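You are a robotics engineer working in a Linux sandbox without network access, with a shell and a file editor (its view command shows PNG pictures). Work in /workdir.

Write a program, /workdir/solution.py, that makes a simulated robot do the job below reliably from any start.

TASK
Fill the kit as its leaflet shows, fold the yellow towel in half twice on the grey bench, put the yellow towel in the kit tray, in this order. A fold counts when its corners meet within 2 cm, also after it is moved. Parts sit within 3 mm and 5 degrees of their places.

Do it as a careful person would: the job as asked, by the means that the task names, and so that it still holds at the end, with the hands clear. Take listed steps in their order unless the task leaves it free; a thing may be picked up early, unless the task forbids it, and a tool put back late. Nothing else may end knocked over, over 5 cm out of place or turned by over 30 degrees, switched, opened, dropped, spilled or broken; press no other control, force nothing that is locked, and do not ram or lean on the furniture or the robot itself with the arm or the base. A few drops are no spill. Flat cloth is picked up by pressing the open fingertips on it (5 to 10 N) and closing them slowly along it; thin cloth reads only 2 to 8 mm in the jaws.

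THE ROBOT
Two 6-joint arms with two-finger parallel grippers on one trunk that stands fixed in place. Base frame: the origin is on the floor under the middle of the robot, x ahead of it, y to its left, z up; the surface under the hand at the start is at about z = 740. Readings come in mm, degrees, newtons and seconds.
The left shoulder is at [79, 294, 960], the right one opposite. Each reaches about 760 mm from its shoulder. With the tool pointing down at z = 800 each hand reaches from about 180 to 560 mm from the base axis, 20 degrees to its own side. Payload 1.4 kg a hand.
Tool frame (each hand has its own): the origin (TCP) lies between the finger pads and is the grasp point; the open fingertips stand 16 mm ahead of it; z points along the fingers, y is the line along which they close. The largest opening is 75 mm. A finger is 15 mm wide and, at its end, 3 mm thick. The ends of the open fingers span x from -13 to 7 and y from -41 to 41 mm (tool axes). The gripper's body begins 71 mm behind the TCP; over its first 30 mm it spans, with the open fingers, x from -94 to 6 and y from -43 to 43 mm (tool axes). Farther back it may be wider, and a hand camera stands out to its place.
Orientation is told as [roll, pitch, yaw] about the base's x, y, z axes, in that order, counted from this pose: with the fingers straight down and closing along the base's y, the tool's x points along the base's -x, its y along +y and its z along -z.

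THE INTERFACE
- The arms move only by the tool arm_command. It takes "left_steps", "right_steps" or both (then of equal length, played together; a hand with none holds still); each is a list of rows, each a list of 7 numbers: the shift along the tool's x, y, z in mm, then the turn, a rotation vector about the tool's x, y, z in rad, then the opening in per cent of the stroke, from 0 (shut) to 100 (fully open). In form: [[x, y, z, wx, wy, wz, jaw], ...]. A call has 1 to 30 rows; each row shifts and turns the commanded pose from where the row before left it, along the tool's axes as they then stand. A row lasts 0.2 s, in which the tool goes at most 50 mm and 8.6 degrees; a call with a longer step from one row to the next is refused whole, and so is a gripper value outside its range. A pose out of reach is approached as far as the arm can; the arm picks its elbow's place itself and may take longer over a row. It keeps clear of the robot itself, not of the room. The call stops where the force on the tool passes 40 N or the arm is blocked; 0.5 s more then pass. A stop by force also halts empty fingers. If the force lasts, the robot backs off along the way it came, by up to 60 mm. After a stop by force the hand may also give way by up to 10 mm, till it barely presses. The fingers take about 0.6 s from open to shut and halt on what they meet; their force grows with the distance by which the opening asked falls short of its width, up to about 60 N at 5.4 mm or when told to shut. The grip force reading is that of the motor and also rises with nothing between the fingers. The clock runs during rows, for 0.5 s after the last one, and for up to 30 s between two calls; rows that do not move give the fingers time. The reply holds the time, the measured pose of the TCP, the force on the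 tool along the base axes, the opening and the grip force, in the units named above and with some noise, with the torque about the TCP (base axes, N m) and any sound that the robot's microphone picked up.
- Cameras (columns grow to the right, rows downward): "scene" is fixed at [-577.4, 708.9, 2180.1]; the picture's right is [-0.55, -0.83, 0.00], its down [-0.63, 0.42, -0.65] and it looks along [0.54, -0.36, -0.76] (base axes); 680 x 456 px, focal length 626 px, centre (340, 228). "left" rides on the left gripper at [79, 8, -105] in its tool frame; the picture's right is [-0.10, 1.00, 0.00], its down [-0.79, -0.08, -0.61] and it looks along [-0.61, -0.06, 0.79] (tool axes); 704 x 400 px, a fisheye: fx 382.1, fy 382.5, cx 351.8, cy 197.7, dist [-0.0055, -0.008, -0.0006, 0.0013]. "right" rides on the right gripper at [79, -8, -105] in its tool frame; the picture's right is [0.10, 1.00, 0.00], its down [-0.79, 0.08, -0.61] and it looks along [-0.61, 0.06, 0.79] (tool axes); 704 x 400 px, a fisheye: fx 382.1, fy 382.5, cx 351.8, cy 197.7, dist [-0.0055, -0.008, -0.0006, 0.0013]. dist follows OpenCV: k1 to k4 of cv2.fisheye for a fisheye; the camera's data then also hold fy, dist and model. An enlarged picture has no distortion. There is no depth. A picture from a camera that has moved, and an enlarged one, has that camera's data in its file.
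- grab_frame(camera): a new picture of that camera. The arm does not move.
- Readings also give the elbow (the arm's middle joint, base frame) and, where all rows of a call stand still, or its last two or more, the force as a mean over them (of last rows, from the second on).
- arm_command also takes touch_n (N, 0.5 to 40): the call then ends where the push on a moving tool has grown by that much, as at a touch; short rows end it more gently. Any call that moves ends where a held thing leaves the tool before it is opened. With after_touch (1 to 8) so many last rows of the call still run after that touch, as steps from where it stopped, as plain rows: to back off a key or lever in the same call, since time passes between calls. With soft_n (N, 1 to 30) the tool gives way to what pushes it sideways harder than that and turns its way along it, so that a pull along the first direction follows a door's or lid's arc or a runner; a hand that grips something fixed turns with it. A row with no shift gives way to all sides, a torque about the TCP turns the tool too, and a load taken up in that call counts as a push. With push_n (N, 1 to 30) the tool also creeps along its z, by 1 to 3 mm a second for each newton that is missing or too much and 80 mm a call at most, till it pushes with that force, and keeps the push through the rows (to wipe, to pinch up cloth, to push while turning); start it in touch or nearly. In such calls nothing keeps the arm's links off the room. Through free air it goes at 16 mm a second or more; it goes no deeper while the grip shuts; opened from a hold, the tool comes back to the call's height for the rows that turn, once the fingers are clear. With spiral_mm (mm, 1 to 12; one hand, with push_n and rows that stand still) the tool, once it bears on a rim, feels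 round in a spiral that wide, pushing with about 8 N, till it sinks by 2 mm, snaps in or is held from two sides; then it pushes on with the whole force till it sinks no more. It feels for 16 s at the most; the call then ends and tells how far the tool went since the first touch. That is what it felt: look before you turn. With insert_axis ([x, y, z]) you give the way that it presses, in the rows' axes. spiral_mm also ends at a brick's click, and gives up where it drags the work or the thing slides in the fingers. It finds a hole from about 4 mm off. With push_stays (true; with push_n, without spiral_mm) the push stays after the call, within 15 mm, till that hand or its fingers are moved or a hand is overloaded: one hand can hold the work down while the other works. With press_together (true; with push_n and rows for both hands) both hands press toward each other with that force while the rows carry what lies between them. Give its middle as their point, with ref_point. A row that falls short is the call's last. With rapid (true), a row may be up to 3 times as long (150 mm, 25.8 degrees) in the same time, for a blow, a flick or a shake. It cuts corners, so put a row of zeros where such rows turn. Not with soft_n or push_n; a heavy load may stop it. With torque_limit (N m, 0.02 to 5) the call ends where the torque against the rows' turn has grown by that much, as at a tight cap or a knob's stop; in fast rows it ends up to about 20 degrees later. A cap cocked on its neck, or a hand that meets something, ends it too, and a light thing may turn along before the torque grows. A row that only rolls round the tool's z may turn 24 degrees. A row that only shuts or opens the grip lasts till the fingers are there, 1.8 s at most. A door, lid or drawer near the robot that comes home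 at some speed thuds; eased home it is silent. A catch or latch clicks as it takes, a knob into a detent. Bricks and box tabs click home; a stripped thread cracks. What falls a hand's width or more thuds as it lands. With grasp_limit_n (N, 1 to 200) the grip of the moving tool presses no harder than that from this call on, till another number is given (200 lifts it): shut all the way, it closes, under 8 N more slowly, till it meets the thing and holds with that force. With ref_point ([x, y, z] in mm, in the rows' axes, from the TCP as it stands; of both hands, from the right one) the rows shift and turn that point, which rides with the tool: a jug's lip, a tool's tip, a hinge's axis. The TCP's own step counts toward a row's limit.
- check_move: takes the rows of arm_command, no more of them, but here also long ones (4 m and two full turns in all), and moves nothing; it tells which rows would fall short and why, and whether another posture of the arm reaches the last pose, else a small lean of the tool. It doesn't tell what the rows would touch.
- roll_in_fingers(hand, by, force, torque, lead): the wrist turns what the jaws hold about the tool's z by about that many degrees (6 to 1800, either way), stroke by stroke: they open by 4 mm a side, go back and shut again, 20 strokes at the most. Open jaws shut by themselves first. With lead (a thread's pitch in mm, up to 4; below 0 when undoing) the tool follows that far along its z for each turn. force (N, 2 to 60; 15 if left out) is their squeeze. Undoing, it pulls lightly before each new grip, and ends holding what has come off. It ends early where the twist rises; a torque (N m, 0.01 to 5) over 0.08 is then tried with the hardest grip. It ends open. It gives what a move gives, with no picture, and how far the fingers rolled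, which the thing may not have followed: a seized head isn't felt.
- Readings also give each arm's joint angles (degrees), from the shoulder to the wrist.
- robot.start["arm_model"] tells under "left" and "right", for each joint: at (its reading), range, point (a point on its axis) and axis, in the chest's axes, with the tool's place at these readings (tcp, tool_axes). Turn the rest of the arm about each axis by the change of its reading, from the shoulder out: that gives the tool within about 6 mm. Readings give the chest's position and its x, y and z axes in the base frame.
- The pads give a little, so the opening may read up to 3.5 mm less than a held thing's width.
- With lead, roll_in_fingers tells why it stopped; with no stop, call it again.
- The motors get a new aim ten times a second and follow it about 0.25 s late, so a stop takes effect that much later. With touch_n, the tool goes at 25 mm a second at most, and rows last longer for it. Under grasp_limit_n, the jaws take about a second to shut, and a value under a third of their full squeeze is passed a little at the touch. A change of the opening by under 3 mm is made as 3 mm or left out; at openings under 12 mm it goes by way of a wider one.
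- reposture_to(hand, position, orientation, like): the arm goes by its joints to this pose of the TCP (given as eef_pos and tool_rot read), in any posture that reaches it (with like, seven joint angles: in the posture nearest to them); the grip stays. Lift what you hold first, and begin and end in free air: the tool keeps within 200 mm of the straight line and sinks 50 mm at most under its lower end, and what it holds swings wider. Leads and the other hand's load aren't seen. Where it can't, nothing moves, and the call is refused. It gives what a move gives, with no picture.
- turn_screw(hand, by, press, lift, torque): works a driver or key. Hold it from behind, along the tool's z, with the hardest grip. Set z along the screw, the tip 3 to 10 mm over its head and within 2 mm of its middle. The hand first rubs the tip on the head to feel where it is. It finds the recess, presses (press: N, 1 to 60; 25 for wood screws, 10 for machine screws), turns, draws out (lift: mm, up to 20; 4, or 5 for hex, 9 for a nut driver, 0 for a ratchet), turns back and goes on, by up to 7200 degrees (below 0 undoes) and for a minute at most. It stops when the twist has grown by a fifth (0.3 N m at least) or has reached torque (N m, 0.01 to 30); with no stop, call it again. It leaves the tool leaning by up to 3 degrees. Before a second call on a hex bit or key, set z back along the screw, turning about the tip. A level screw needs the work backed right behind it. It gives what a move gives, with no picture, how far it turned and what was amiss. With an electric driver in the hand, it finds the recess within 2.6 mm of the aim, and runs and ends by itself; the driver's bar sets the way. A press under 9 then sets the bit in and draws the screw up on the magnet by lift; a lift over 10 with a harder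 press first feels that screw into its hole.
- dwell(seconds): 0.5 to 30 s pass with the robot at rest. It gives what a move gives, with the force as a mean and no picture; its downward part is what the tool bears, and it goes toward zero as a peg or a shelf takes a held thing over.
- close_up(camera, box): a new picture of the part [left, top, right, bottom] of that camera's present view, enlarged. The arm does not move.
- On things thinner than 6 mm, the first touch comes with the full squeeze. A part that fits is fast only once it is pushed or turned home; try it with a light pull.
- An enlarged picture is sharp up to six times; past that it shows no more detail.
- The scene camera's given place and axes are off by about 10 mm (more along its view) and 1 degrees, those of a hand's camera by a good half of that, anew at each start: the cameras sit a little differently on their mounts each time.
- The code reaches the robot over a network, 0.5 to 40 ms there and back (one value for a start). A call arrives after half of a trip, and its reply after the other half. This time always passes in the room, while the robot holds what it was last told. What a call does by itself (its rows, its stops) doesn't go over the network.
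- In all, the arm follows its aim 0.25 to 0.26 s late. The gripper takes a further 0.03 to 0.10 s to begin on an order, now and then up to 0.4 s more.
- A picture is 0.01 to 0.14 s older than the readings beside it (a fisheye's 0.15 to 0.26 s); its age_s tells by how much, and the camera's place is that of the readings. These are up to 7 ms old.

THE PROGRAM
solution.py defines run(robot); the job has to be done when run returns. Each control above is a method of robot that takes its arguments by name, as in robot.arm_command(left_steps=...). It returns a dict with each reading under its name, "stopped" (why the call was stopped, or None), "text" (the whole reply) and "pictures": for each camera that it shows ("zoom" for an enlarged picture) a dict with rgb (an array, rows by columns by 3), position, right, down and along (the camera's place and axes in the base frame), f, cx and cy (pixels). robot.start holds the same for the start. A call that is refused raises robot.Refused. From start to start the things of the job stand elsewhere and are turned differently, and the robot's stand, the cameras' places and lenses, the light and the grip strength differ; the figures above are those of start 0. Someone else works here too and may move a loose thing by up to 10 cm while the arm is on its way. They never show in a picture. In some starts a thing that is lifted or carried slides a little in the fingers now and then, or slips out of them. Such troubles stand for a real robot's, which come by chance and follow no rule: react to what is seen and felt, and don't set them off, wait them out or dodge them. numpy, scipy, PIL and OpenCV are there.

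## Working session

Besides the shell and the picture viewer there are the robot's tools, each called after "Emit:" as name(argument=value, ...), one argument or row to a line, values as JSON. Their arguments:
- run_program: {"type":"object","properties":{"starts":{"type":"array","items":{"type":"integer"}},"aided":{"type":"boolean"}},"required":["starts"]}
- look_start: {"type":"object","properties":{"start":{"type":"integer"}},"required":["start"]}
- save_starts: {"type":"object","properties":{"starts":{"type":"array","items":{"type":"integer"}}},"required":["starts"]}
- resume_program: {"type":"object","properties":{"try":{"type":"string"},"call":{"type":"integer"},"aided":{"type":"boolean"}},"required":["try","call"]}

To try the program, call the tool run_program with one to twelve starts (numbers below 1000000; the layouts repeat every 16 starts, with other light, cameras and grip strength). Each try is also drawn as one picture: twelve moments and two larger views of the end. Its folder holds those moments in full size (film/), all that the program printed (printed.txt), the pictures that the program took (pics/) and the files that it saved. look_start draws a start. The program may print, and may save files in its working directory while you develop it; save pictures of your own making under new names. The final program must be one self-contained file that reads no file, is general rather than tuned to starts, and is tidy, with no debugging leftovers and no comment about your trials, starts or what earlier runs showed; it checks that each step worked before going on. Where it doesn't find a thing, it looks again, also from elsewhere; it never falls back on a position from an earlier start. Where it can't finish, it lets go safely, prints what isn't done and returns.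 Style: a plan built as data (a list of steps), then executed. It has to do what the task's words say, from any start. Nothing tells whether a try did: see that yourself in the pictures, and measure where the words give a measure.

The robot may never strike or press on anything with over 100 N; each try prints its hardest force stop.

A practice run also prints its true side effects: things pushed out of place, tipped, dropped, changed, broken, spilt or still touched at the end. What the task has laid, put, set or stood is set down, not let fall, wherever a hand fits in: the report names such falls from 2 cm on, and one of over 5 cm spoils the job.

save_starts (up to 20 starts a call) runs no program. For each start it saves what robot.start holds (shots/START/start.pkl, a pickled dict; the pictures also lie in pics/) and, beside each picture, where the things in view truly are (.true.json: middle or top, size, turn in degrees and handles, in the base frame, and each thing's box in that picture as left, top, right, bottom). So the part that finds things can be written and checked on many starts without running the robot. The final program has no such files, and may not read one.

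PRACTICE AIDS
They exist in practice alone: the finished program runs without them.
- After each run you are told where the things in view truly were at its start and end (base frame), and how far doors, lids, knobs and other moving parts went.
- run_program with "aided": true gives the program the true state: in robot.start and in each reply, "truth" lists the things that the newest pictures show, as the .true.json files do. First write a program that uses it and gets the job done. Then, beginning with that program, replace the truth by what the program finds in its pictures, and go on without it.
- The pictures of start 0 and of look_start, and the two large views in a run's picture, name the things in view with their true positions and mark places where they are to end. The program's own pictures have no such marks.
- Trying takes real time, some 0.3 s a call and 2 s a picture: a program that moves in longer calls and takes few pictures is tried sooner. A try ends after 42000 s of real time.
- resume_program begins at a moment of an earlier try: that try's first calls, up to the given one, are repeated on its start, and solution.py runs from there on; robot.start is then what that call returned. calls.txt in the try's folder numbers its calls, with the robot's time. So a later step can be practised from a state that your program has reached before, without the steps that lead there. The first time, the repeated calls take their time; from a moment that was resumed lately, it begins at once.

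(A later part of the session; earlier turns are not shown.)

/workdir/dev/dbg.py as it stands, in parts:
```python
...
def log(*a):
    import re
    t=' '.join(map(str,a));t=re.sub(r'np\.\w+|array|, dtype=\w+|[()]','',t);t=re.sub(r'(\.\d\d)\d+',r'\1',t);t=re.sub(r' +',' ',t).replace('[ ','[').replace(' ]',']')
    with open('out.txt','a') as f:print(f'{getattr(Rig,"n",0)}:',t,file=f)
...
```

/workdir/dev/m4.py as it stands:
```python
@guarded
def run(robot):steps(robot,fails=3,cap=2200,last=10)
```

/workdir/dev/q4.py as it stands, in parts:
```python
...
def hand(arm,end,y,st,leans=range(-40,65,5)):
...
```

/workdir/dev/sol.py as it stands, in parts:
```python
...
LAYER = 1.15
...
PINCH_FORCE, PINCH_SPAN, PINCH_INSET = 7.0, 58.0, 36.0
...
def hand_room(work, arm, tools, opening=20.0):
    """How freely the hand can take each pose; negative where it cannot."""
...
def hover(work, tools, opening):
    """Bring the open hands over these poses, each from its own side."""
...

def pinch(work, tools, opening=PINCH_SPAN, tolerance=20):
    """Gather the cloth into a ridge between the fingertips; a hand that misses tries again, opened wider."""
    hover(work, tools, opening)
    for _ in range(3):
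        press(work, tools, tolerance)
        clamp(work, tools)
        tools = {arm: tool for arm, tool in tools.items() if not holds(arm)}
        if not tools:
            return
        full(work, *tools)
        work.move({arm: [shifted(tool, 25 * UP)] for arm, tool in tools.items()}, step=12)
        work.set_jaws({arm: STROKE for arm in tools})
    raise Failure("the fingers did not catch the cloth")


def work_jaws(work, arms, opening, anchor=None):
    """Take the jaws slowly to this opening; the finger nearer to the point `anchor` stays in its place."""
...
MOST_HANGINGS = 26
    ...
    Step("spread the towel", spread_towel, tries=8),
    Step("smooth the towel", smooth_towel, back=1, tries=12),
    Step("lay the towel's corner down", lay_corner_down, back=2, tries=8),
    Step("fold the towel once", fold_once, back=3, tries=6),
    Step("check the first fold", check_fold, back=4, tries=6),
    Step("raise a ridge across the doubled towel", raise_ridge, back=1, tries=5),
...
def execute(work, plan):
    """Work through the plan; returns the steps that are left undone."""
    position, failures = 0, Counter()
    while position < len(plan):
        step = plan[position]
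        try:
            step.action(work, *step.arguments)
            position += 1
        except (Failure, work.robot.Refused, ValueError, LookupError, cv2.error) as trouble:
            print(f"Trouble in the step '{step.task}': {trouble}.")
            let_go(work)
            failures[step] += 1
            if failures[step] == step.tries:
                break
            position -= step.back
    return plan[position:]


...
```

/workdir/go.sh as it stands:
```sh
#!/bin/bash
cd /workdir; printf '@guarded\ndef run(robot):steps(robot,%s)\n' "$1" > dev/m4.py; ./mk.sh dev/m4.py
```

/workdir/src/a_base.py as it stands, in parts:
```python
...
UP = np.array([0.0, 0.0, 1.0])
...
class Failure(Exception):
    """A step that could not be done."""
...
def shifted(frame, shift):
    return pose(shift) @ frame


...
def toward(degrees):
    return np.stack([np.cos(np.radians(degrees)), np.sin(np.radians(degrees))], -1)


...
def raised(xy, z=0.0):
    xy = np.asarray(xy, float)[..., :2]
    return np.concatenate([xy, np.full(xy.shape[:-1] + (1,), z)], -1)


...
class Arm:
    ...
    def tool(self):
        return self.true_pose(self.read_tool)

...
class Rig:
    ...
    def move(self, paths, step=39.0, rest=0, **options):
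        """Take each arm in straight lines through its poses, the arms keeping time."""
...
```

```bash
cd /workdir && cat src/i_fold.py
```

```text
# ---------------------------------------------------------------- folding the towel

MOST_HANGINGS = 26


def ahead(work, x, y, yaw=0.0):
    """The frame on the bench so far ahead and to the left of the point between the robot's shoulders.

    The more askew the robot stands, the nearer that point is taken to the shoulder that is at the bench.
    """
    middle = pose(raised((work.left.shoulder + work.right.shoulder) / 2), yawed(work.facing))
    askew = np.sin(np.radians(work.facing)) ** 3
    return middle @ pose([280 * abs(askew), -850 * askew, 0], yawed(35 * askew)) @ pose([x, y, 0], yawed(yaw))


def forward(work):
    return heading(ahead(work, 0, 0)[:3, 0])


def open_ground(work):
    """How far ahead the middle of the open towel has to lie, to be clear of the bench's edge."""
    return max(apply(inverse(ahead(work, 0, 0)), raised(BENCH[0]))[0] * 0.75 + 240, 360)


def make_room(work):
    """Slide the tray to the right, out of the way of the towel."""
    last = BENCH[0, 1] + 0.75 * TRAY_HALF[1]
    slide_tray(work, uncovered(work, np.clip(work.right.shoulder[1] - 100, last, 0), last, 30))


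def trail_out(work):
    """Lift the towel by the corner that stands out most, or failing that anywhere, and trail it out across the bench.

    What only the right hand can reach is just brought over to the left one.
    """
    shape = work.towel
    middle = shape.points.mean(0)
    corners = sorted(shape.corners(), key=lambda corner: corner.doubt - length(corner.tip - middle) / 20 + work.random.uniform())
    spots = [(corner.tip, corner.inward) for corner in corners] + [(tip, heading(middle - tip)) for tip in shape.points[::30]]
    for arm, (tip, inward) in itertools.product(work.arms, spots):
        side = np.sign(wrapped(inward))
        tools = plan_pinch(work, [tip + 46 * toward(inward)], [inward], [inward - 90 * side], 40, [arm])
        if tools:
            break
    else:
        raise Failure("the towel cannot be reached")
    log('trail', told(tools), tip, round(inward))
    pinch(work, tools)
    hanger, hang = Hanger(work, tools, inward), 1.28 * TOWEL_SIDE
    x, y = max(work.left.shoulder[0] + 370, BENCH[0, 0] + 120), ahead(work, 360, 50)[1, 3]
    end = pose([x, y - 160, 0], yawed(90)) if side > 0 else pose([x + 60, y + 350, 0], yawed(-105))
    hanger.go([at_height(blend(hanger.frame, end @ pose([hang, 0, 0]), 0.4), 180)])
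    hanger.lay_out(end, hang, hang + 50)


def hang_out(work, tools, trailing):
    """Lift the towel by two spots of its rim, stretch it and lay it down again, toward the robot or away from it."""
    pinch(work, tools)
    hanger, hang = Hanger(work, tools, trailing), TOWEL_SIDE - 50
    middle = ahead(work, open_ground(work), 50, 180 * (abs(wrapped(trailing - forward(work))) > 90))
    hanger.go([at_height(blend(hanger.frame, middle, share), share * (hang + 70)) for share in (0.35, 1)])
    middle = work.outward(work.left, middle, max(hanger.tighten() / 2 - 150, 0))
    hanger.lay_out(middle @ pose([-105, 0, 0]), hang, hang + 50)


def rim_grips(work):
    """Pinches for both hands on the towel's trailing rim, with the heading from them into the cloth; or None."""
    # Where two hems lie on each other, a pinch farther in catches only the upper one.
    doubled = work.towel.share < 0.6 and work.towel.rectangle()[2] < 20
    for ends in work.towel.chords(PINCH_INSET + 18 * doubled)[:40]:
        inward = heading(ends[1] - ends[0]) + 90
        slant = wrapped(inward - forward(work), 180)
        tools = abs(slant) < 70 and plan_pinch(work, ends, [inward - 12, inward + 12], [forward(work) + slant] * 2, 50)
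        if tools:
            log('pair', ends.round().ravel(), round(length(ends[1] - ends[0])), round(inward), told(tools))
            return tools, inward
    return None


def leeway(work):
    """By how much a flaw in the outline is forgiven, once it has outlasted many hangings."""
    return 1.5 * max(work.hangings - MOST_HANGINGS / 2, 0)


def lies_open(work):
    """Whether all four corners of the towel lie out, whatever pleats are left where it was held."""
    first, *trailed, last = work.towel.quadrangle()
    breadth = min(length(trailed[0].tip - trailed[1].tip) - 12, length(first.tip - last.tip))
    return work.towel.share > 0.72 and breadth > TOWEL_SIDE - 55 - leeway(work)


def spread_towel(work):
    """Lift the towel and lay it out again till it lies open; where that gets nowhere, begin afresh from a corner."""
    see_towel(work)
    in_vain = 0
    while work.hangings < MOST_HANGINGS:
        grips = work.towel.share > 0.32 and in_vain < 3 and rim_grips(work)
        if grips:
            hang_out(work, *grips)
        else:
            trail_out(work)
        see_towel(work)
        if lies_open(work):
            return
        in_vain = in_vain + (work.towel.share < 0.7) if grips else 0
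        mark(work)
    raise Failure("the towel would not lie open")


def smooth_towel(work):
    """Draw the open towel flat along its diagonals, till its outline is the full rectangle.

    A corner that stays turned in lies under the cloth, where no stroke reaches it; then the towel is turned over.
    """
    strokes, x = np.zeros(2), open_ground(work)
    middle = ahead(work, x + min(work.leaflet_room(ahead(work, x + 210, 50)[:3, 3]), 0), 50)
    while True:
        corners = work.towel.quadrangle()
        tips = np.array([corner.tip for corner in corners])
        slacks = TOWEL_DIAGONAL - length(tips[:2] - tips[2:])
        dog_ears = np.reshape([work.towel.dog_ear(corner) > leeway(work) for corner in corners], (2, 2)).any(0)
        log('slacks', slacks[:2], [round(work.towel.dog_ear(corner)) for corner in corners])
        if max(slacks.max() - 2, slacks.mean() + 2, work.towel.rectangle()[2]) < 10 + leeway(work) and not dog_ears.any():
            closeups(work)
            return
        diagonal = np.argmax(slacks + 15 * dog_ears - 5 * strokes)
        if strokes[diagonal] == (2 if dog_ears[diagonal] else 3) or strokes.sum() == 5:
            grips = dog_ears[diagonal] and slacks[diagonal] < 40 and rim_grips(work)
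            if grips:
                log('FLIP')
                hang_out(work, grips[0], grips[1] + 180)
            raise Failure("the towel does not lie flat")
        smooth(work, corners[diagonal::2], max(slacks[diagonal] + 6, 0), middle)
        strokes[diagonal] += 1
        see_towel(work)


def lay_corner_down(work):
    """See that the far left corner does not stand up, since it will end on top with nothing to hold it down."""
    for span in (34, 30, 40):
        corner = min(work.towel.quadrangle(), key=lambda corner: toward(corner.inward) @ toward(forward(work) + 45))
        if tip_height(work, work.left, corner) < 5:
            return
        uncurl(work, corner, span)
        see_towel(work)
        smooth_towel(work)


def fold_once(work):
    """Lift the towel by its middle line with both hands and lay it down doubled, the crease toward the robot."""
    frame, size, _ = work.towel.rectangle()
    width, depth = TOWEL_SIDES if size[1] < TOWEL_SIDE - 2 else TOWEL_SIDES[::-1]
    places, axis = [], heading(frame[:3, 0])
    for y in (-3 / 8 * width, 3 / 8 * width):
        held, trailed = work.towel.extent(frame, y)
        # What is missing of the length lies mostly in pleats where the towel was held.
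        places.append(apply(frame, [(held + trailed) / 2 - (depth - trailed + held) / 4, y, 0]))
    tools = plan_pinch(work, places, [axis] * 2, [(axis - 90, axis + 90)] * 2, 10)
    if tools is None:
        raise Failure("the open towel cannot be reached")
    tools = {arm: tool @ pose([3, 0, 0]) for arm, tool in tools.items()}
    # Fingers that shut on the bench may draw in more of one half, so they only push up a ridge there.
    hover(work, tools, 62)
    press(work, tools, 2)
    work_jaws(work, tools, 30)
    log('tent', tips(work, frame), rel(frame))
    full(work, *tools)
    work.move({arm: [at_height(tool, arm.tool[2, 3] + 6)] for arm, tool in tools.items()}, step=6, rest=1)
    clamp(work, tools)
    if not all(map(holds, tools)):
        raise Failure("the fingers did not catch the cloth")
    log('F1', told(tools), tips(work, frame), rel(frame))
    work.towel_size = np.array([depth / 2, width])
    hanger = Hanger(work, work.arms, forward(work))
    hanger.widen(8)
    end = ahead(work, open_ground(work) / 2 + 105, 10)
    hanger.double(end, depth / 2 - 15, 225, 40)
    work.set_jaws({arm: 18 for arm in work.arms})
    hanger.go([end @ twist([-35, 0, 35, 0, -40, 0])], 12)
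    hanger.withdraw()


def raise_ridge(work):
    """Pinch the doubled towel at the middle of its crease and draw that back, which raises a ridge through both layers.

    A pinch anywhere else would catch only the upper layer.
    """
    arm, (frame, (width, _), _) = work.right, work.towel.rectangle()
    bite, *stations = ({arm: frame @ tip_pose([x - width / 2, 2, z], hand_axes(0, 15))} for x, z in ((16, 0), (16, 36), (-24, 36)))
    log('F2', told(bite), rel(frame))
    pinch(work, bite, 56, 2)
    glide(work, stations, 9, 1)
    work_jaws(work, [arm], 40)
    log('ridge', tips(work, frame)[1], rel(frame))
    full(work, arm)
    work.move({arm: [shifted(arm.aim, 60 * UP)]}, step=15)
    see_towel(work, 3.0)
    if work.towel.rectangle()[1][1] > work.towel_size[1] - 45:
        raise Failure("no ridge has risen")


def way_in(work, distance, z):
    """Where the right hand holds the folded towel at this distance from its place in the bay."""
    return work.tray @ pose(BAY_MIDDLE + [12, distance - 56, z], yawed(90))


def fold_again(work):
    """Lift the doubled towel by its ridge and lay it down doubled again, the new crease toward the tray.

    The crease is left standing up, so that the fingers can take all four layers again.
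    """
    arm, (frame, size, _), (width, depth) = work.right, work.towel.rectangle(), work.towel_size
    end, leans = way_in(work, 228, 3), np.arange(0, 41, 4)
    start = end @ pose([205, 0, 140], yawed(-90))
    grips = tip_pose([16, 3, 11], hand_axes(0, leans))
    room = np.min([hand_room(work, arm, place @ grips) for place in (frame, start)], 0)
    grip = frame @ grips[np.argmax(np.minimum(room, 3) - 0.01 * leans)]
    hover(work, {arm: grip}, 62)
    work.move({arm: [grip]}, 9, 1)
    work.settle({arm: grip})
    full(work, arm)
    clamp(work, [arm])
    log('grip', told({arm: grip}), tips(work, frame)[1], rel(frame))
    full(work, arm)
    if arm.width < 2.5 * LAYER:
        raise Failure("the fingers did not catch both layers")
    work.towel_size = np.array([depth / 2, width])
    hanger = Hanger(work, [arm], heading(frame[:3, 1]))
    hanger.double(end, size[1] / 2 + 3, 205, 0)
    hanger.go([end], 4, 1)
    full(work, arm)
    work_jaws(work, [arm], 12)
    arm.jaw = 40
    hanger.go([end @ twist([-2, 0, 9, 0, -18, 0])], 5, 1)
    full(work, arm)


def check_fold(work):
    """See that the towel's outline is the rectangle that the first fold should have left."""
    see_towel(work, 3.0)
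    _, size, stray = work.towel.rectangle()
    closeups(work)
    notch = max(corner.bluntness for corner in work.towel.quadrangle()[1:3])
    if max(*abs(size - work.towel_size) - [-2, 1], stray, notch - 2) > 7.5 + leeway(work) / 2:
        raise Failure("the towel's corners do not meet")


def check_stack(work):
    """See that the twice folded towel has straight and square edges where it lies free of the right hand."""
    hand = pose(raised(apply(work.right.tool, FINGERTIP * UP)), yawed(work.towel_trailing))
    see_towel(work, 5.0, beyond=hand @ pose([45, 0, 0]))
    _, size, stray = work.towel.rectangle()
    closeups(work)
    if abs(size - work.towel_size)[1] > 14 or stray > 12:
        raise Failure("the towel's corners do not meet")


def stow_towel(work):
    """Take the folded towel by its crease and draw it over the tray's wall into the bay."""
    arm = work.right
    work.park(work.left)
    full(work, arm)
    work.move({arm: [shifted(arm.aim, -4 * UP)]})
    clamp(work, [arm])
    full(work, arm)
    if not holds(arm):
        raise Failure("the fingers did not catch the folded towel")
    hanger = Hanger(work, [arm], heading(way_in(work, 0, 0)[:3, 0]))
    hanger.go([way_in(work, *station) for station in ((240, 50), (205, 86), (135, 86), (65, 58), (-8, 24))], 12, 1)
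    work_jaws(work, hanger.hands, 20, hanger.frame[:3, 3] - 100 * UP)
    hanger.go([hanger.frame @ pose([-x, 0, z]) for x, z in ((40, 20), (65, 58))], 8)
    say(work, 'out')
    work.expect_towel(work.tray @ pose(BAY_MIDDLE, yawed(90)), [-130, -120], [130, 120])


def check_tray(work):
    """See that the towel lies inside the tray's bay, still folded."""
    for _ in range(3):
        see_towel(work, TRAY_FLOOR + 5, convex=True)
        _, size, stray = work.towel.rectangle()
        inside = abs(apply(inverse(work.tray), raised(work.towel.points)) - BAY_MIDDLE).max() < TRAY_HALF[1] + 6
        closeups(work)
        if inside and max(*abs(size - work.towel_size), stray) < 22:
            return
    raise Failure("the towel does not lie folded in the bay")


def fetch_tray(work):
    """Slide the tray back to where it was found."""
    if gap(work.tray, np.eye(4))[0] > 12:
        slide_tray(work, np.eye(4))
```

```bash
cd /workdir && cat dev/w13.py | head -60; cd dev; python3 w13.py '^16[3-7]' | tail -40; grep -n "^LAYER\|LAYER *=" ../src/*.py
```

```text
import sys,os,re,numpy as np
E=[]
for r in sorted(os.listdir('/workdir/runs')):
    if not re.search(sys.argv[1],r) or not os.path.exists(f'/workdir/runs/{r}/out.txt'):continue
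    cur=None;sh=None;seq=[]
    for l in open(f'/workdir/runs/{r}/out.txt'):
        w=l.split()
        if len(w)<2:continue
        if w[1]=='shape':
            sh=float(w[2])
            if cur and cur['w']:cur['to']=sh;seq.append(cur)
            cur=None
        elif w[1] in('trail','pair') and sh:cur=dict(k=w[1][0],fr=sh,w={},r=r,span=0)
        elif w[1]=='pinch' and cur:cur['w'].update({a:float(b) for a,b in re.findall(r"'(.)', ([\d.]+)",l)})
        elif w[1]=='taut' and cur:cur['span']=float(w[3])
        elif w[1]=='bar' and cur:cur['bar']=np.array(eval(w[-1])) if w[-1].startswith('[[') else None
    for i,e in enumerate(seq):
        j=next((j for j in range(i,len(seq)) if seq[j]['to']>.68),None);e['left']=None if j is None else j-i;e['rest']=len(seq)-i-1;e['prev']=seq[i-1] if i else None
    E+=seq
if __name__=='__main__':
  print(len(E))
  for k in 'tp':
    for lo,hi in((0,.33),(.33,.42),(.42,.48),(.48,.58),(.58,.68)):
        for c in range(3):
            S=[e for e in E if e['k']==k and lo<e['fr']<=hi and sum(v>2.85 for v in e['w'].values())==c]
            if S:print(k,lo,hi,'thick',c,'n',len(S),'to %.2f'%np.mean([e['to'] for e in S]),'left',' '.join(str(e['left']) if e['left'] is not None else '>%d'%e['rest'] for e in sorted(S,key=lambda e:e['left'] if e['left'] is not None else 20+e['rest'])))
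161
t 0 0.33 thick 0 n 5 to 0.47 left 2 2 3 6 >3
t 0 0.33 thick 1 n 24 to 0.45 left 1 1 1 1 1 1 2 2 2 2 2 2 3 3 4 6 6 6 11 >1 >4 >7 >8 >9
t 0.33 0.42 thick 1 n 3 to 0.40 left 2 3 >3
t 0.42 0.48 thick 1 n 5 to 0.45 left 2 2 2 7 >0
t 0.48 0.58 thick 0 n 1 to 0.48 left >5
t 0.48 0.58 thick 1 n 1 to 0.58 left 1
p 0 0.33 thick 1 n 1 to 0.27 left >0
p 0 0.33 thick 2 n 2 to 0.34 left >4 >8
p 0.33 0.42 thick 0 n 1 to 0.41 left >0
p 0.33 0.42 thick 1 n 9 to 0.42 left 1 3 4 4 5 10 >3 >5 >7
p 0.33 0.42 thick 2 n 13 to 0.41 left 3 3 3 4 8 9 >1 >1 >2 >2 >2 >6 >6
p 0.42 0.48 thick 0 n 2 to 0.58 left 0 1
p 0.42 0.48 thick 1 n 16 to 0.54 left 0 0 0 1 1 1 1 1 1 2 2 2 4 5 >1 >5
p 0.42 0.48 thick 2 n 6 to 0.40 left 2 4 5 6 >0 >4
p 0.48 0.58 thick 0 n 7 to 0.69 left 0 0 0 0 0 1 3
p 0.48 0.58 thick 1 n 14 to 0.60 left 0 0 0 0 0 1 1 1 1 1 4 5 >0 >1
p 0.48 0.58 thick 2 n 5 to 0.64 left 0 0 0 2 5
p 0.58 0.68 thick 0 n 4 to 0.75 left 0 0 0 0
p 0.58 0.68 thick 1 n 5 to 0.77 left 0 0 0 0 0
p 0.58 0.68 thick 2 n 1 to 0.64 left 1
../src/g_towel.py:9:LAYER = 1.15
```

```bash
cd /workdir && cat src/g_towel.py
```

```text
# ---------------------------------------------------------------- seeing the towel

TOWEL_SIDES = (315.0, 335.0)
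TOWEL_SIDE = np.mean(TOWEL_SIDES)
# An outline's corners are rounded, so its diagonal falls a little short of the cloth's.
TOWEL_DIAGONAL = np.hypot(*TOWEL_SIDES) - 7
LAYER = 1.15
CELL = 2.0


@dataclass
class Corner:
    """A corner of an outline: its tip, where its two sides would meet, their angle and the heading that halves it."""

    tip: np.ndarray
    apex: np.ndarray
    angle: float
    inward: float

    @property
    def bluntness(self):
        return float((self.tip - self.apex) @ toward(self.inward))

    @property
    def doubt(self):
        """How unlike one of the towel's own corners it is."""
        return abs(self.angle - 88) / (15 if self.angle > 88 else 30) + max(self.bluntness - 6, 0) / 5


class Shape:
    """The towel's outline on the bench: points a cell apart, running anticlockwise, and its share of the open towel's area."""

    def __init__(self, mask, origin, trailing, convex, ignored):
        self.trailing = trailing
        # White print at the hem can pass for bench and leave a notch.
        mask = cv2.morphologyEx(np.uint8(mask), cv2.MORPH_CLOSE, cv2.getStructuringElement(cv2.MORPH_ELLIPSE, (27, 27)), borderValue=0) | mask
        contours = cv2.findContours(mask, cv2.RETR_EXTERNAL, cv2.CHAIN_APPROX_NONE)[0]
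        contour = max(contours, key=cv2.contourArea)
        contour = cv2.convexHull(contour, clockwise=True) if convex else contour
        points = origin + CELL * contour[:, 0, ::-1]
        run = np.cumsum(length(points - np.roll(points, 1, 0)))
        points = [np.interp(np.arange(0, run[-1], CELL), run, axis, period=run[-1]) for axis in points.T]
        self.points = ndimage.gaussian_filter1d(points, 1.2, mode="wrap").T
        self.free = ~ndimage.maximum_filter(ignored, 7)[tuple(np.int32((self.points - origin) / CELL).T)]
        self.share = cv2.contourArea(contour) * (CELL / TOWEL_SIDE) ** 2

    def depth(self, points):
        """How far inside the outline each point lies."""
        return np.array([cv2.pointPolygonTest(np.float32(self.points), point, True) for point in points.tolist()])

    def chords(self, inset):
        """Pairs of places along the trailing rim, those first that span the longest straight piece of it.

        Cloth that has hung and been trailed ends in its own hems on that side, never in a crease.
        """
        places = grid(self.points.min(0), self.points.max(0), 3).reshape(-1, 2)
        places, chords = places[self.depth(places) > inset], []
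        for outward, slack in itertools.product(self.trailing + np.arange(-76, 77, 4), (8, 20, 40, 70) if len(places) else ()):
            rim = places[places @ toward(outward) > (places @ toward(outward)).max() - slack]
            ends = rim[np.argmax(rim @ toward(outward + np.array([-65, 65])).T, 0)]
            span, depths = length(ends[1] - ends[0]), self.depth(np.linspace(*ends, 20)) - inset
            if span > 105:
                chords.append((min(span, 840 - 2 * span) - 2.5 * depths.max() + depths.min(), ends))
        return [ends for _, ends in sorted(chords, key=lambda chord: -chord[0])]

    def corners(self):
        def chord(first, last):
            return unit(np.roll(self.points, -last, 0) - np.roll(self.points, -first, 0))

        bend = wrapped(heading(chord(0, 14)) - heading(chord(-14, 0)))
        corners = []
        for k in np.flatnonzero((bend > 28) & (bend == ndimage.maximum_filter1d(bend, 31, mode="wrap"))):
            near, before, after = np.roll(self.points, 12 - k, 0)[:25], chord(-28, -12)[k], chord(12, 28)[k]
            angle = 180 - wrapped(heading(after) - heading(before))
            inward = heading(after) + angle / 2
            apex = near[0] + before * np.linalg.lstsq(np.c_[before, after], near[-1] - near[0], rcond=0.1)[0][0]
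            corners.append(Corner(near[np.argmin(near @ toward(inward))], apex, angle, inward))
        return corners

    def quadrangle(self):
        """The corners of the outline's rectangle, anticlockwise from the right end of the crease."""
        frame, size, _ = self.rectangle()
        apexes = apply(frame, raised(size / 2 * [[-1, -1], [1, -1], [1, 1], [-1, 1]]))[:, :2]
        return [Corner(self.points[np.argmin(self.points @ toward(inward))], apex, 90, inward)
                for apex, inward in zip(apexes, heading(frame[:3, 0]) + np.arange(45, 360, 90))]

    def dog_ear(self, corner):
        """How much broader the outline is at this corner than a tip that lies out can make it."""
        end = self.points[(self.points - corner.tip) @ toward(corner.inward) < 6]
        return np.ptp(end @ toward(corner.inward + 90)) - 31

    def extent(self, frame, y):
        """Where the outline crosses the line that runs along the frame's x at this y."""
        points = apply(inverse(frame), raised(self.points))
        xs = points[abs(points[:, 1] - y) < 22, 0]
        return np.percentile(xs[xs < xs.mean()], 35), np.percentile(xs[xs > xs.mean()], 65)

    def rectangle(self):
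        """The rectangle along the outline's sides: its frame, its size and how far the outline strays from it."""
        middle, size, yaw = cv2.minAreaRect(np.float32(self.points))

        def strays(values):
            x, y, _ = apply(inverse(pose(raised(values[:2]), yawed(values[2]))), raised(self.points[self.free])).T
            return outside(abs(x) - values[3] / 2, abs(y) - values[4] / 2)

        usual = self.trailing + wrapped(yaw - self.trailing, 90)
        size = size[::-1] if round((yaw - usual) / 90) % 2 else size
        best = least_squares(strays, [*middle, usual, *size], loss="cauchy", f_scale=2.0).x
        return pose(raised(best[:2]), yawed(best[2])), best[3:], abs(strays(best)).max()


def local_mean(values, mask, spread):
    weights = cv2.GaussianBlur(np.float32(mask), (0, 0), spread / CELL)
    return cv2.GaussianBlur(np.float32(values * mask), (0, 0), spread / CELL) / (weights + 1e-9)


def towel_cells(work, view, cells, steepness):
    """Which cells of the bench this picture shows, and which of them the towel covers."""
    for order, frame in known_frames(work, None).items():
        view.hide(body_points(order.kind, frame, 3), 2)
    for arm in work.arms:
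        for hull in gripper_hulls(arm.width) + [arm.outline(0)[-12:-4]]:
            if apply(inverse(view.frame) @ arm.tool, hull)[:, 2].min() > 40:
                view.hide(apply(arm.tool, hull), 6)
        for middle in arm.balls(arm.tool[None])[0, -7:]:
            if apply(inverse(view.frame), middle)[2] > 70:
                view.hide(middle + 55 * np.r_[view.frame[:3, :2].T, -view.frame[:3, :2].T], 6)
    pixels, picture = view.project(cells), balanced(work, view)
    colours = sample(picture, pixels)
    seen = (sample(view.clear, pixels) > 0.99) & (unit(view.eye - cells)[..., 2] > steepness)
    seen &= work.leaflet_room(cells) > 4
    view.hide(tray_box(work.tray), 3)
    off_tray, off_bench = sample(view.clear, pixels) > 0.99, cells[..., 0] < BENCH[0, 0] + 4
    on_bench = seen & off_tray & ~off_bench
    red, green, blue = np.moveaxis(colours, -1, 0)
    saturation, hue = length(chroma(colours)), heading(chroma(colours))
    # Over-exposed cloth is pale, but then it is brighter than the bench.
    dyed = seen & off_tray & np.where(green > 1, saturation > 0.12, ~off_bench & (saturation > 0.25))
    dyed &= saturation > 0.55 * local_mean(saturation, dyed & (hue > 35), 30)
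    dyed = cv2.morphologyEx(np.uint8(dyed), cv2.MORPH_OPEN, np.ones((3, 3))) > 0
    away = ndimage.distance_transform_edt(~dyed) * CELL
    white = np.zeros_like(dyed)
    for channel, brightest in zip((green, blue), picture.max((0, 1))[1:]):
        bench = local_mean(channel, on_bench & (away > 12), 20)
        white |= on_bench & (away < 22) & (channel > np.clip((bench + brightest) / 2, 1.06 * bench, 1.22 * bench))
    # The tray's wood is yellowish too, but pale where it is lit; the floor is as red as the towel's print.
    yellowness = np.maximum(green - blue, red - green) * (seen & (~off_bench | (hue > 35)))
    cloth = dyed | white | (~on_bench & (yellowness > 0.62 * np.median(np.r_[yellowness[yellowness > 0.5], [0.8] * 500])))
    mended = cv2.morphologyEx(np.uint8(cloth), cv2.MORPH_CLOSE, cv2.getStructuringElement(cv2.MORPH_ELLIPSE, (31, 15)), borderValue=0)
    return seen, cloth | (seen & off_bench & (mended > 0))


def see_towel(work, level=2.0, convex=False, beyond=None):
    """Look at the towel from above, first where it is expected, till all its outline is seen.

    With the frame `beyond` the right hand stays where it is, and only the cloth ahead of that frame counts.
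    """
    cells = raised(grid(*BENCH + [[-64, 4], [-4, -4]], CELL), level)
    ignored = np.zeros(cells.shape[:2], bool) if beyond is None else apply(inverse(beyond), cells)[..., 0] < 0
    unknown = (work.leaflet_room(cells) > 12) & (parts_room(work, cells, None) > 40) & ~ignored
    mask, votes = np.zeros(cells.shape[:2], bool), np.zeros(cells.shape[:2])
    wanted = work.towel_area
    for _ in range(10):
        wanted = wanted[work.random.permutation(len(wanted))[:80]]
        arm = work.left
        if beyond is None:
            arm = min(work.arms, key=lambda arm: length(wanted.mean(0) + [0, 200, 0] - arm.shoulder))
            work.park(work.other(arm))
        if not work.face(arm, wanted, border=14, within=650, steepness=0.72).any() and mask.any():
            break
        work.tag = 'towel'
        seen, cloth = towel_cells(work, work.look(arm), cells, 0.55)
        votes, unknown = votes + 2 * cloth - seen, unknown & ~seen
        mask = ndimage.binary_fill_holes(ndimage.binary_closing(votes > 0, iterations=2)) & ~ignored
        labels, _ = ndimage.label(ndimage.binary_opening(mask, iterations=2))
        sizes = np.bincount(labels.ravel(), minlength=2)[1:] * CELL ** 2
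        mask = (labels == np.argmax(sizes) + 1) & (sizes.max() > 2500)
        away = ndimage.distance_transform_edt(~mask) * CELL * mask.any()
        if (unknown & ~mask & (away < 7)).sum() < 10:
            break
        wanted = cells[unknown & (away < 70)]
    if not mask.any():
        raise Failure("the towel is nowhere to be seen")
    work.towel = Shape(mask, cells[0, 0, :2], work.towel_trailing, convex, ignored)
    work.towel_area = cells[(away > 10) & (away < 20)]
    VIEWS[-1].update(shape=work.towel.points)
    show(work)


def tip_height(work, arm, corner):
    """How high the tip of this corner stands; seen from low over the cloth, it then juts out beyond the hems."""
    frame, cells = pose(raised(corner.apex, 1), yawed(corner.inward - 45)), raised(grid([-50, -50], [130, 130], CELL))
    marks = apply(frame, raised([[-40, -40], [-20, 40], [40, -20], [-20, 130], [130, -20]]))
    work.park(work.other(arm))
    work.face(arm, marks, within=480, normal=unit(raised(toward(corner.inward), 0.55)), steepness=0.8)
    work.tag = 'tip'
    view = work.look(arm)
    points = cells[towel_cells(work, view, apply(frame, cells), 0)[1]]
    hems = [np.percentile(points[points[:, 1 - k] > 80, k], 1) for k in (0, 1)]
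    x, y, z = apply(inverse(frame), view.eye)
    log('tip', (sum(hems) - points.sum(1).min()) * z / (x + y), hems, np.round([x, y, z]), corner.apex.round(), CC())
    return (sum(hems) - points.sum(1).min()) * z / (x + y)
```

```bash
cd /workdir && grep -n "class Failure" -A4 src/a_base.py && ./ed <<'EOF'
F('i').rep('MOST_HANGINGS = 26','MOST_HANGINGS = 45').rep('''    return 1.5 * max(work.hangings - MOST_HANGINGS / 2, 0)''','''    return 0.7 * max(work.hangings - MOST_HANGINGS / 3, 0)''').rep('''    raise Failure("the towel would not lie open")''','''    raise Hopeless("the towel would not lie open")''').rep('''def hang_out(work, tools, trailing):
    """Lift the towel by two spots of its rim, stretch it and lay it down again, toward the robot or away from it."""
    pinch(work, tools)
''','''def thin_out(work, tools, inward):
    """A hand that has caught several layers pinches again farther in, where only the upper one comes along."""
    tools = {arm: shifted(tool, raised(26 * toward(inward))) for arm, tool in tools.items() if arm.width > 2.7 * LAYER}
    tools = {arm: tool for arm, tool in tools.items() if hand_room(work, arm, tool[None], 55)[0] > 0}
    if tools:
        log('thin', *[(a.hand[0], a.width) for a in tools])
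        work_jaws(work, tools, PINCH_SPAN)
        work.move({arm: [shifted(arm.tool, 22 * UP), shifted(tool, 22 * UP)] for arm, tool in tools.items()}, step=12)
        catch(work, tools)


def hang_out(work, tools, trailing):
    """Lift the towel by two spots of its rim, stretch it and lay it down again, toward the robot or away from it."""
    pinch(work, tools)
    if 0.4 < work.towel.share < 0.6:
        thin_out(work, tools, trailing)
''')
F('h').rep('''def pinch(work, tools, opening=PINCH_SPAN, tolerance=20):
    """Gather the cloth into a ridge between the fingertips; a hand that misses tries again, opened wider."""
    hover(work, tools, opening)
    for _ in range(3):''','''def pinch(work, tools, opening=PINCH_SPAN, tolerance=20):
    hover(work, tools, opening)
    catch(work, tools, tolerance)


def catch(work, tools, tolerance=20):
    """Gather the cloth into a ridge between the fingertips; a hand that misses tries again, opened wider."""
    for _ in range(3):''')
F('j').rep('''            if failures[step] == step.tries:''','''            if failures[step] == step.tries or isinstance(trouble, Hopeless):''').rep('smooth_towel, back=1, tries=12','smooth_towel, back=1, tries=20').rep('fold_once, back=3, tries=6','fold_once, back=3, tries=8').rep('check_fold, back=4, tries=6','check_fold, back=4, tries=8')
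EOF
```

```text
28:class Failure(Exception):
29-    """A step that could not be done."""
30-
31-
32-# ---------------------------------------------------------------- geometry
```

```bash
cd /workdir && ./ed <<'EOF'
F('a').rep('''    """A step that could not be done."""
''','''    """A step that could not be done."""


class Hopeless(Failure):
    """A step that is not worth another try."""
''')
EOF
./go.sh 'fails=3,cap=2700' && python3 strip.py dev/clean_test.py
```

```text
unused in parts_in {'eye'}
unused in fit_part {'eye'}
undefined set()
2489 lines; over 120: 21 longest 142 ; dbg []
```

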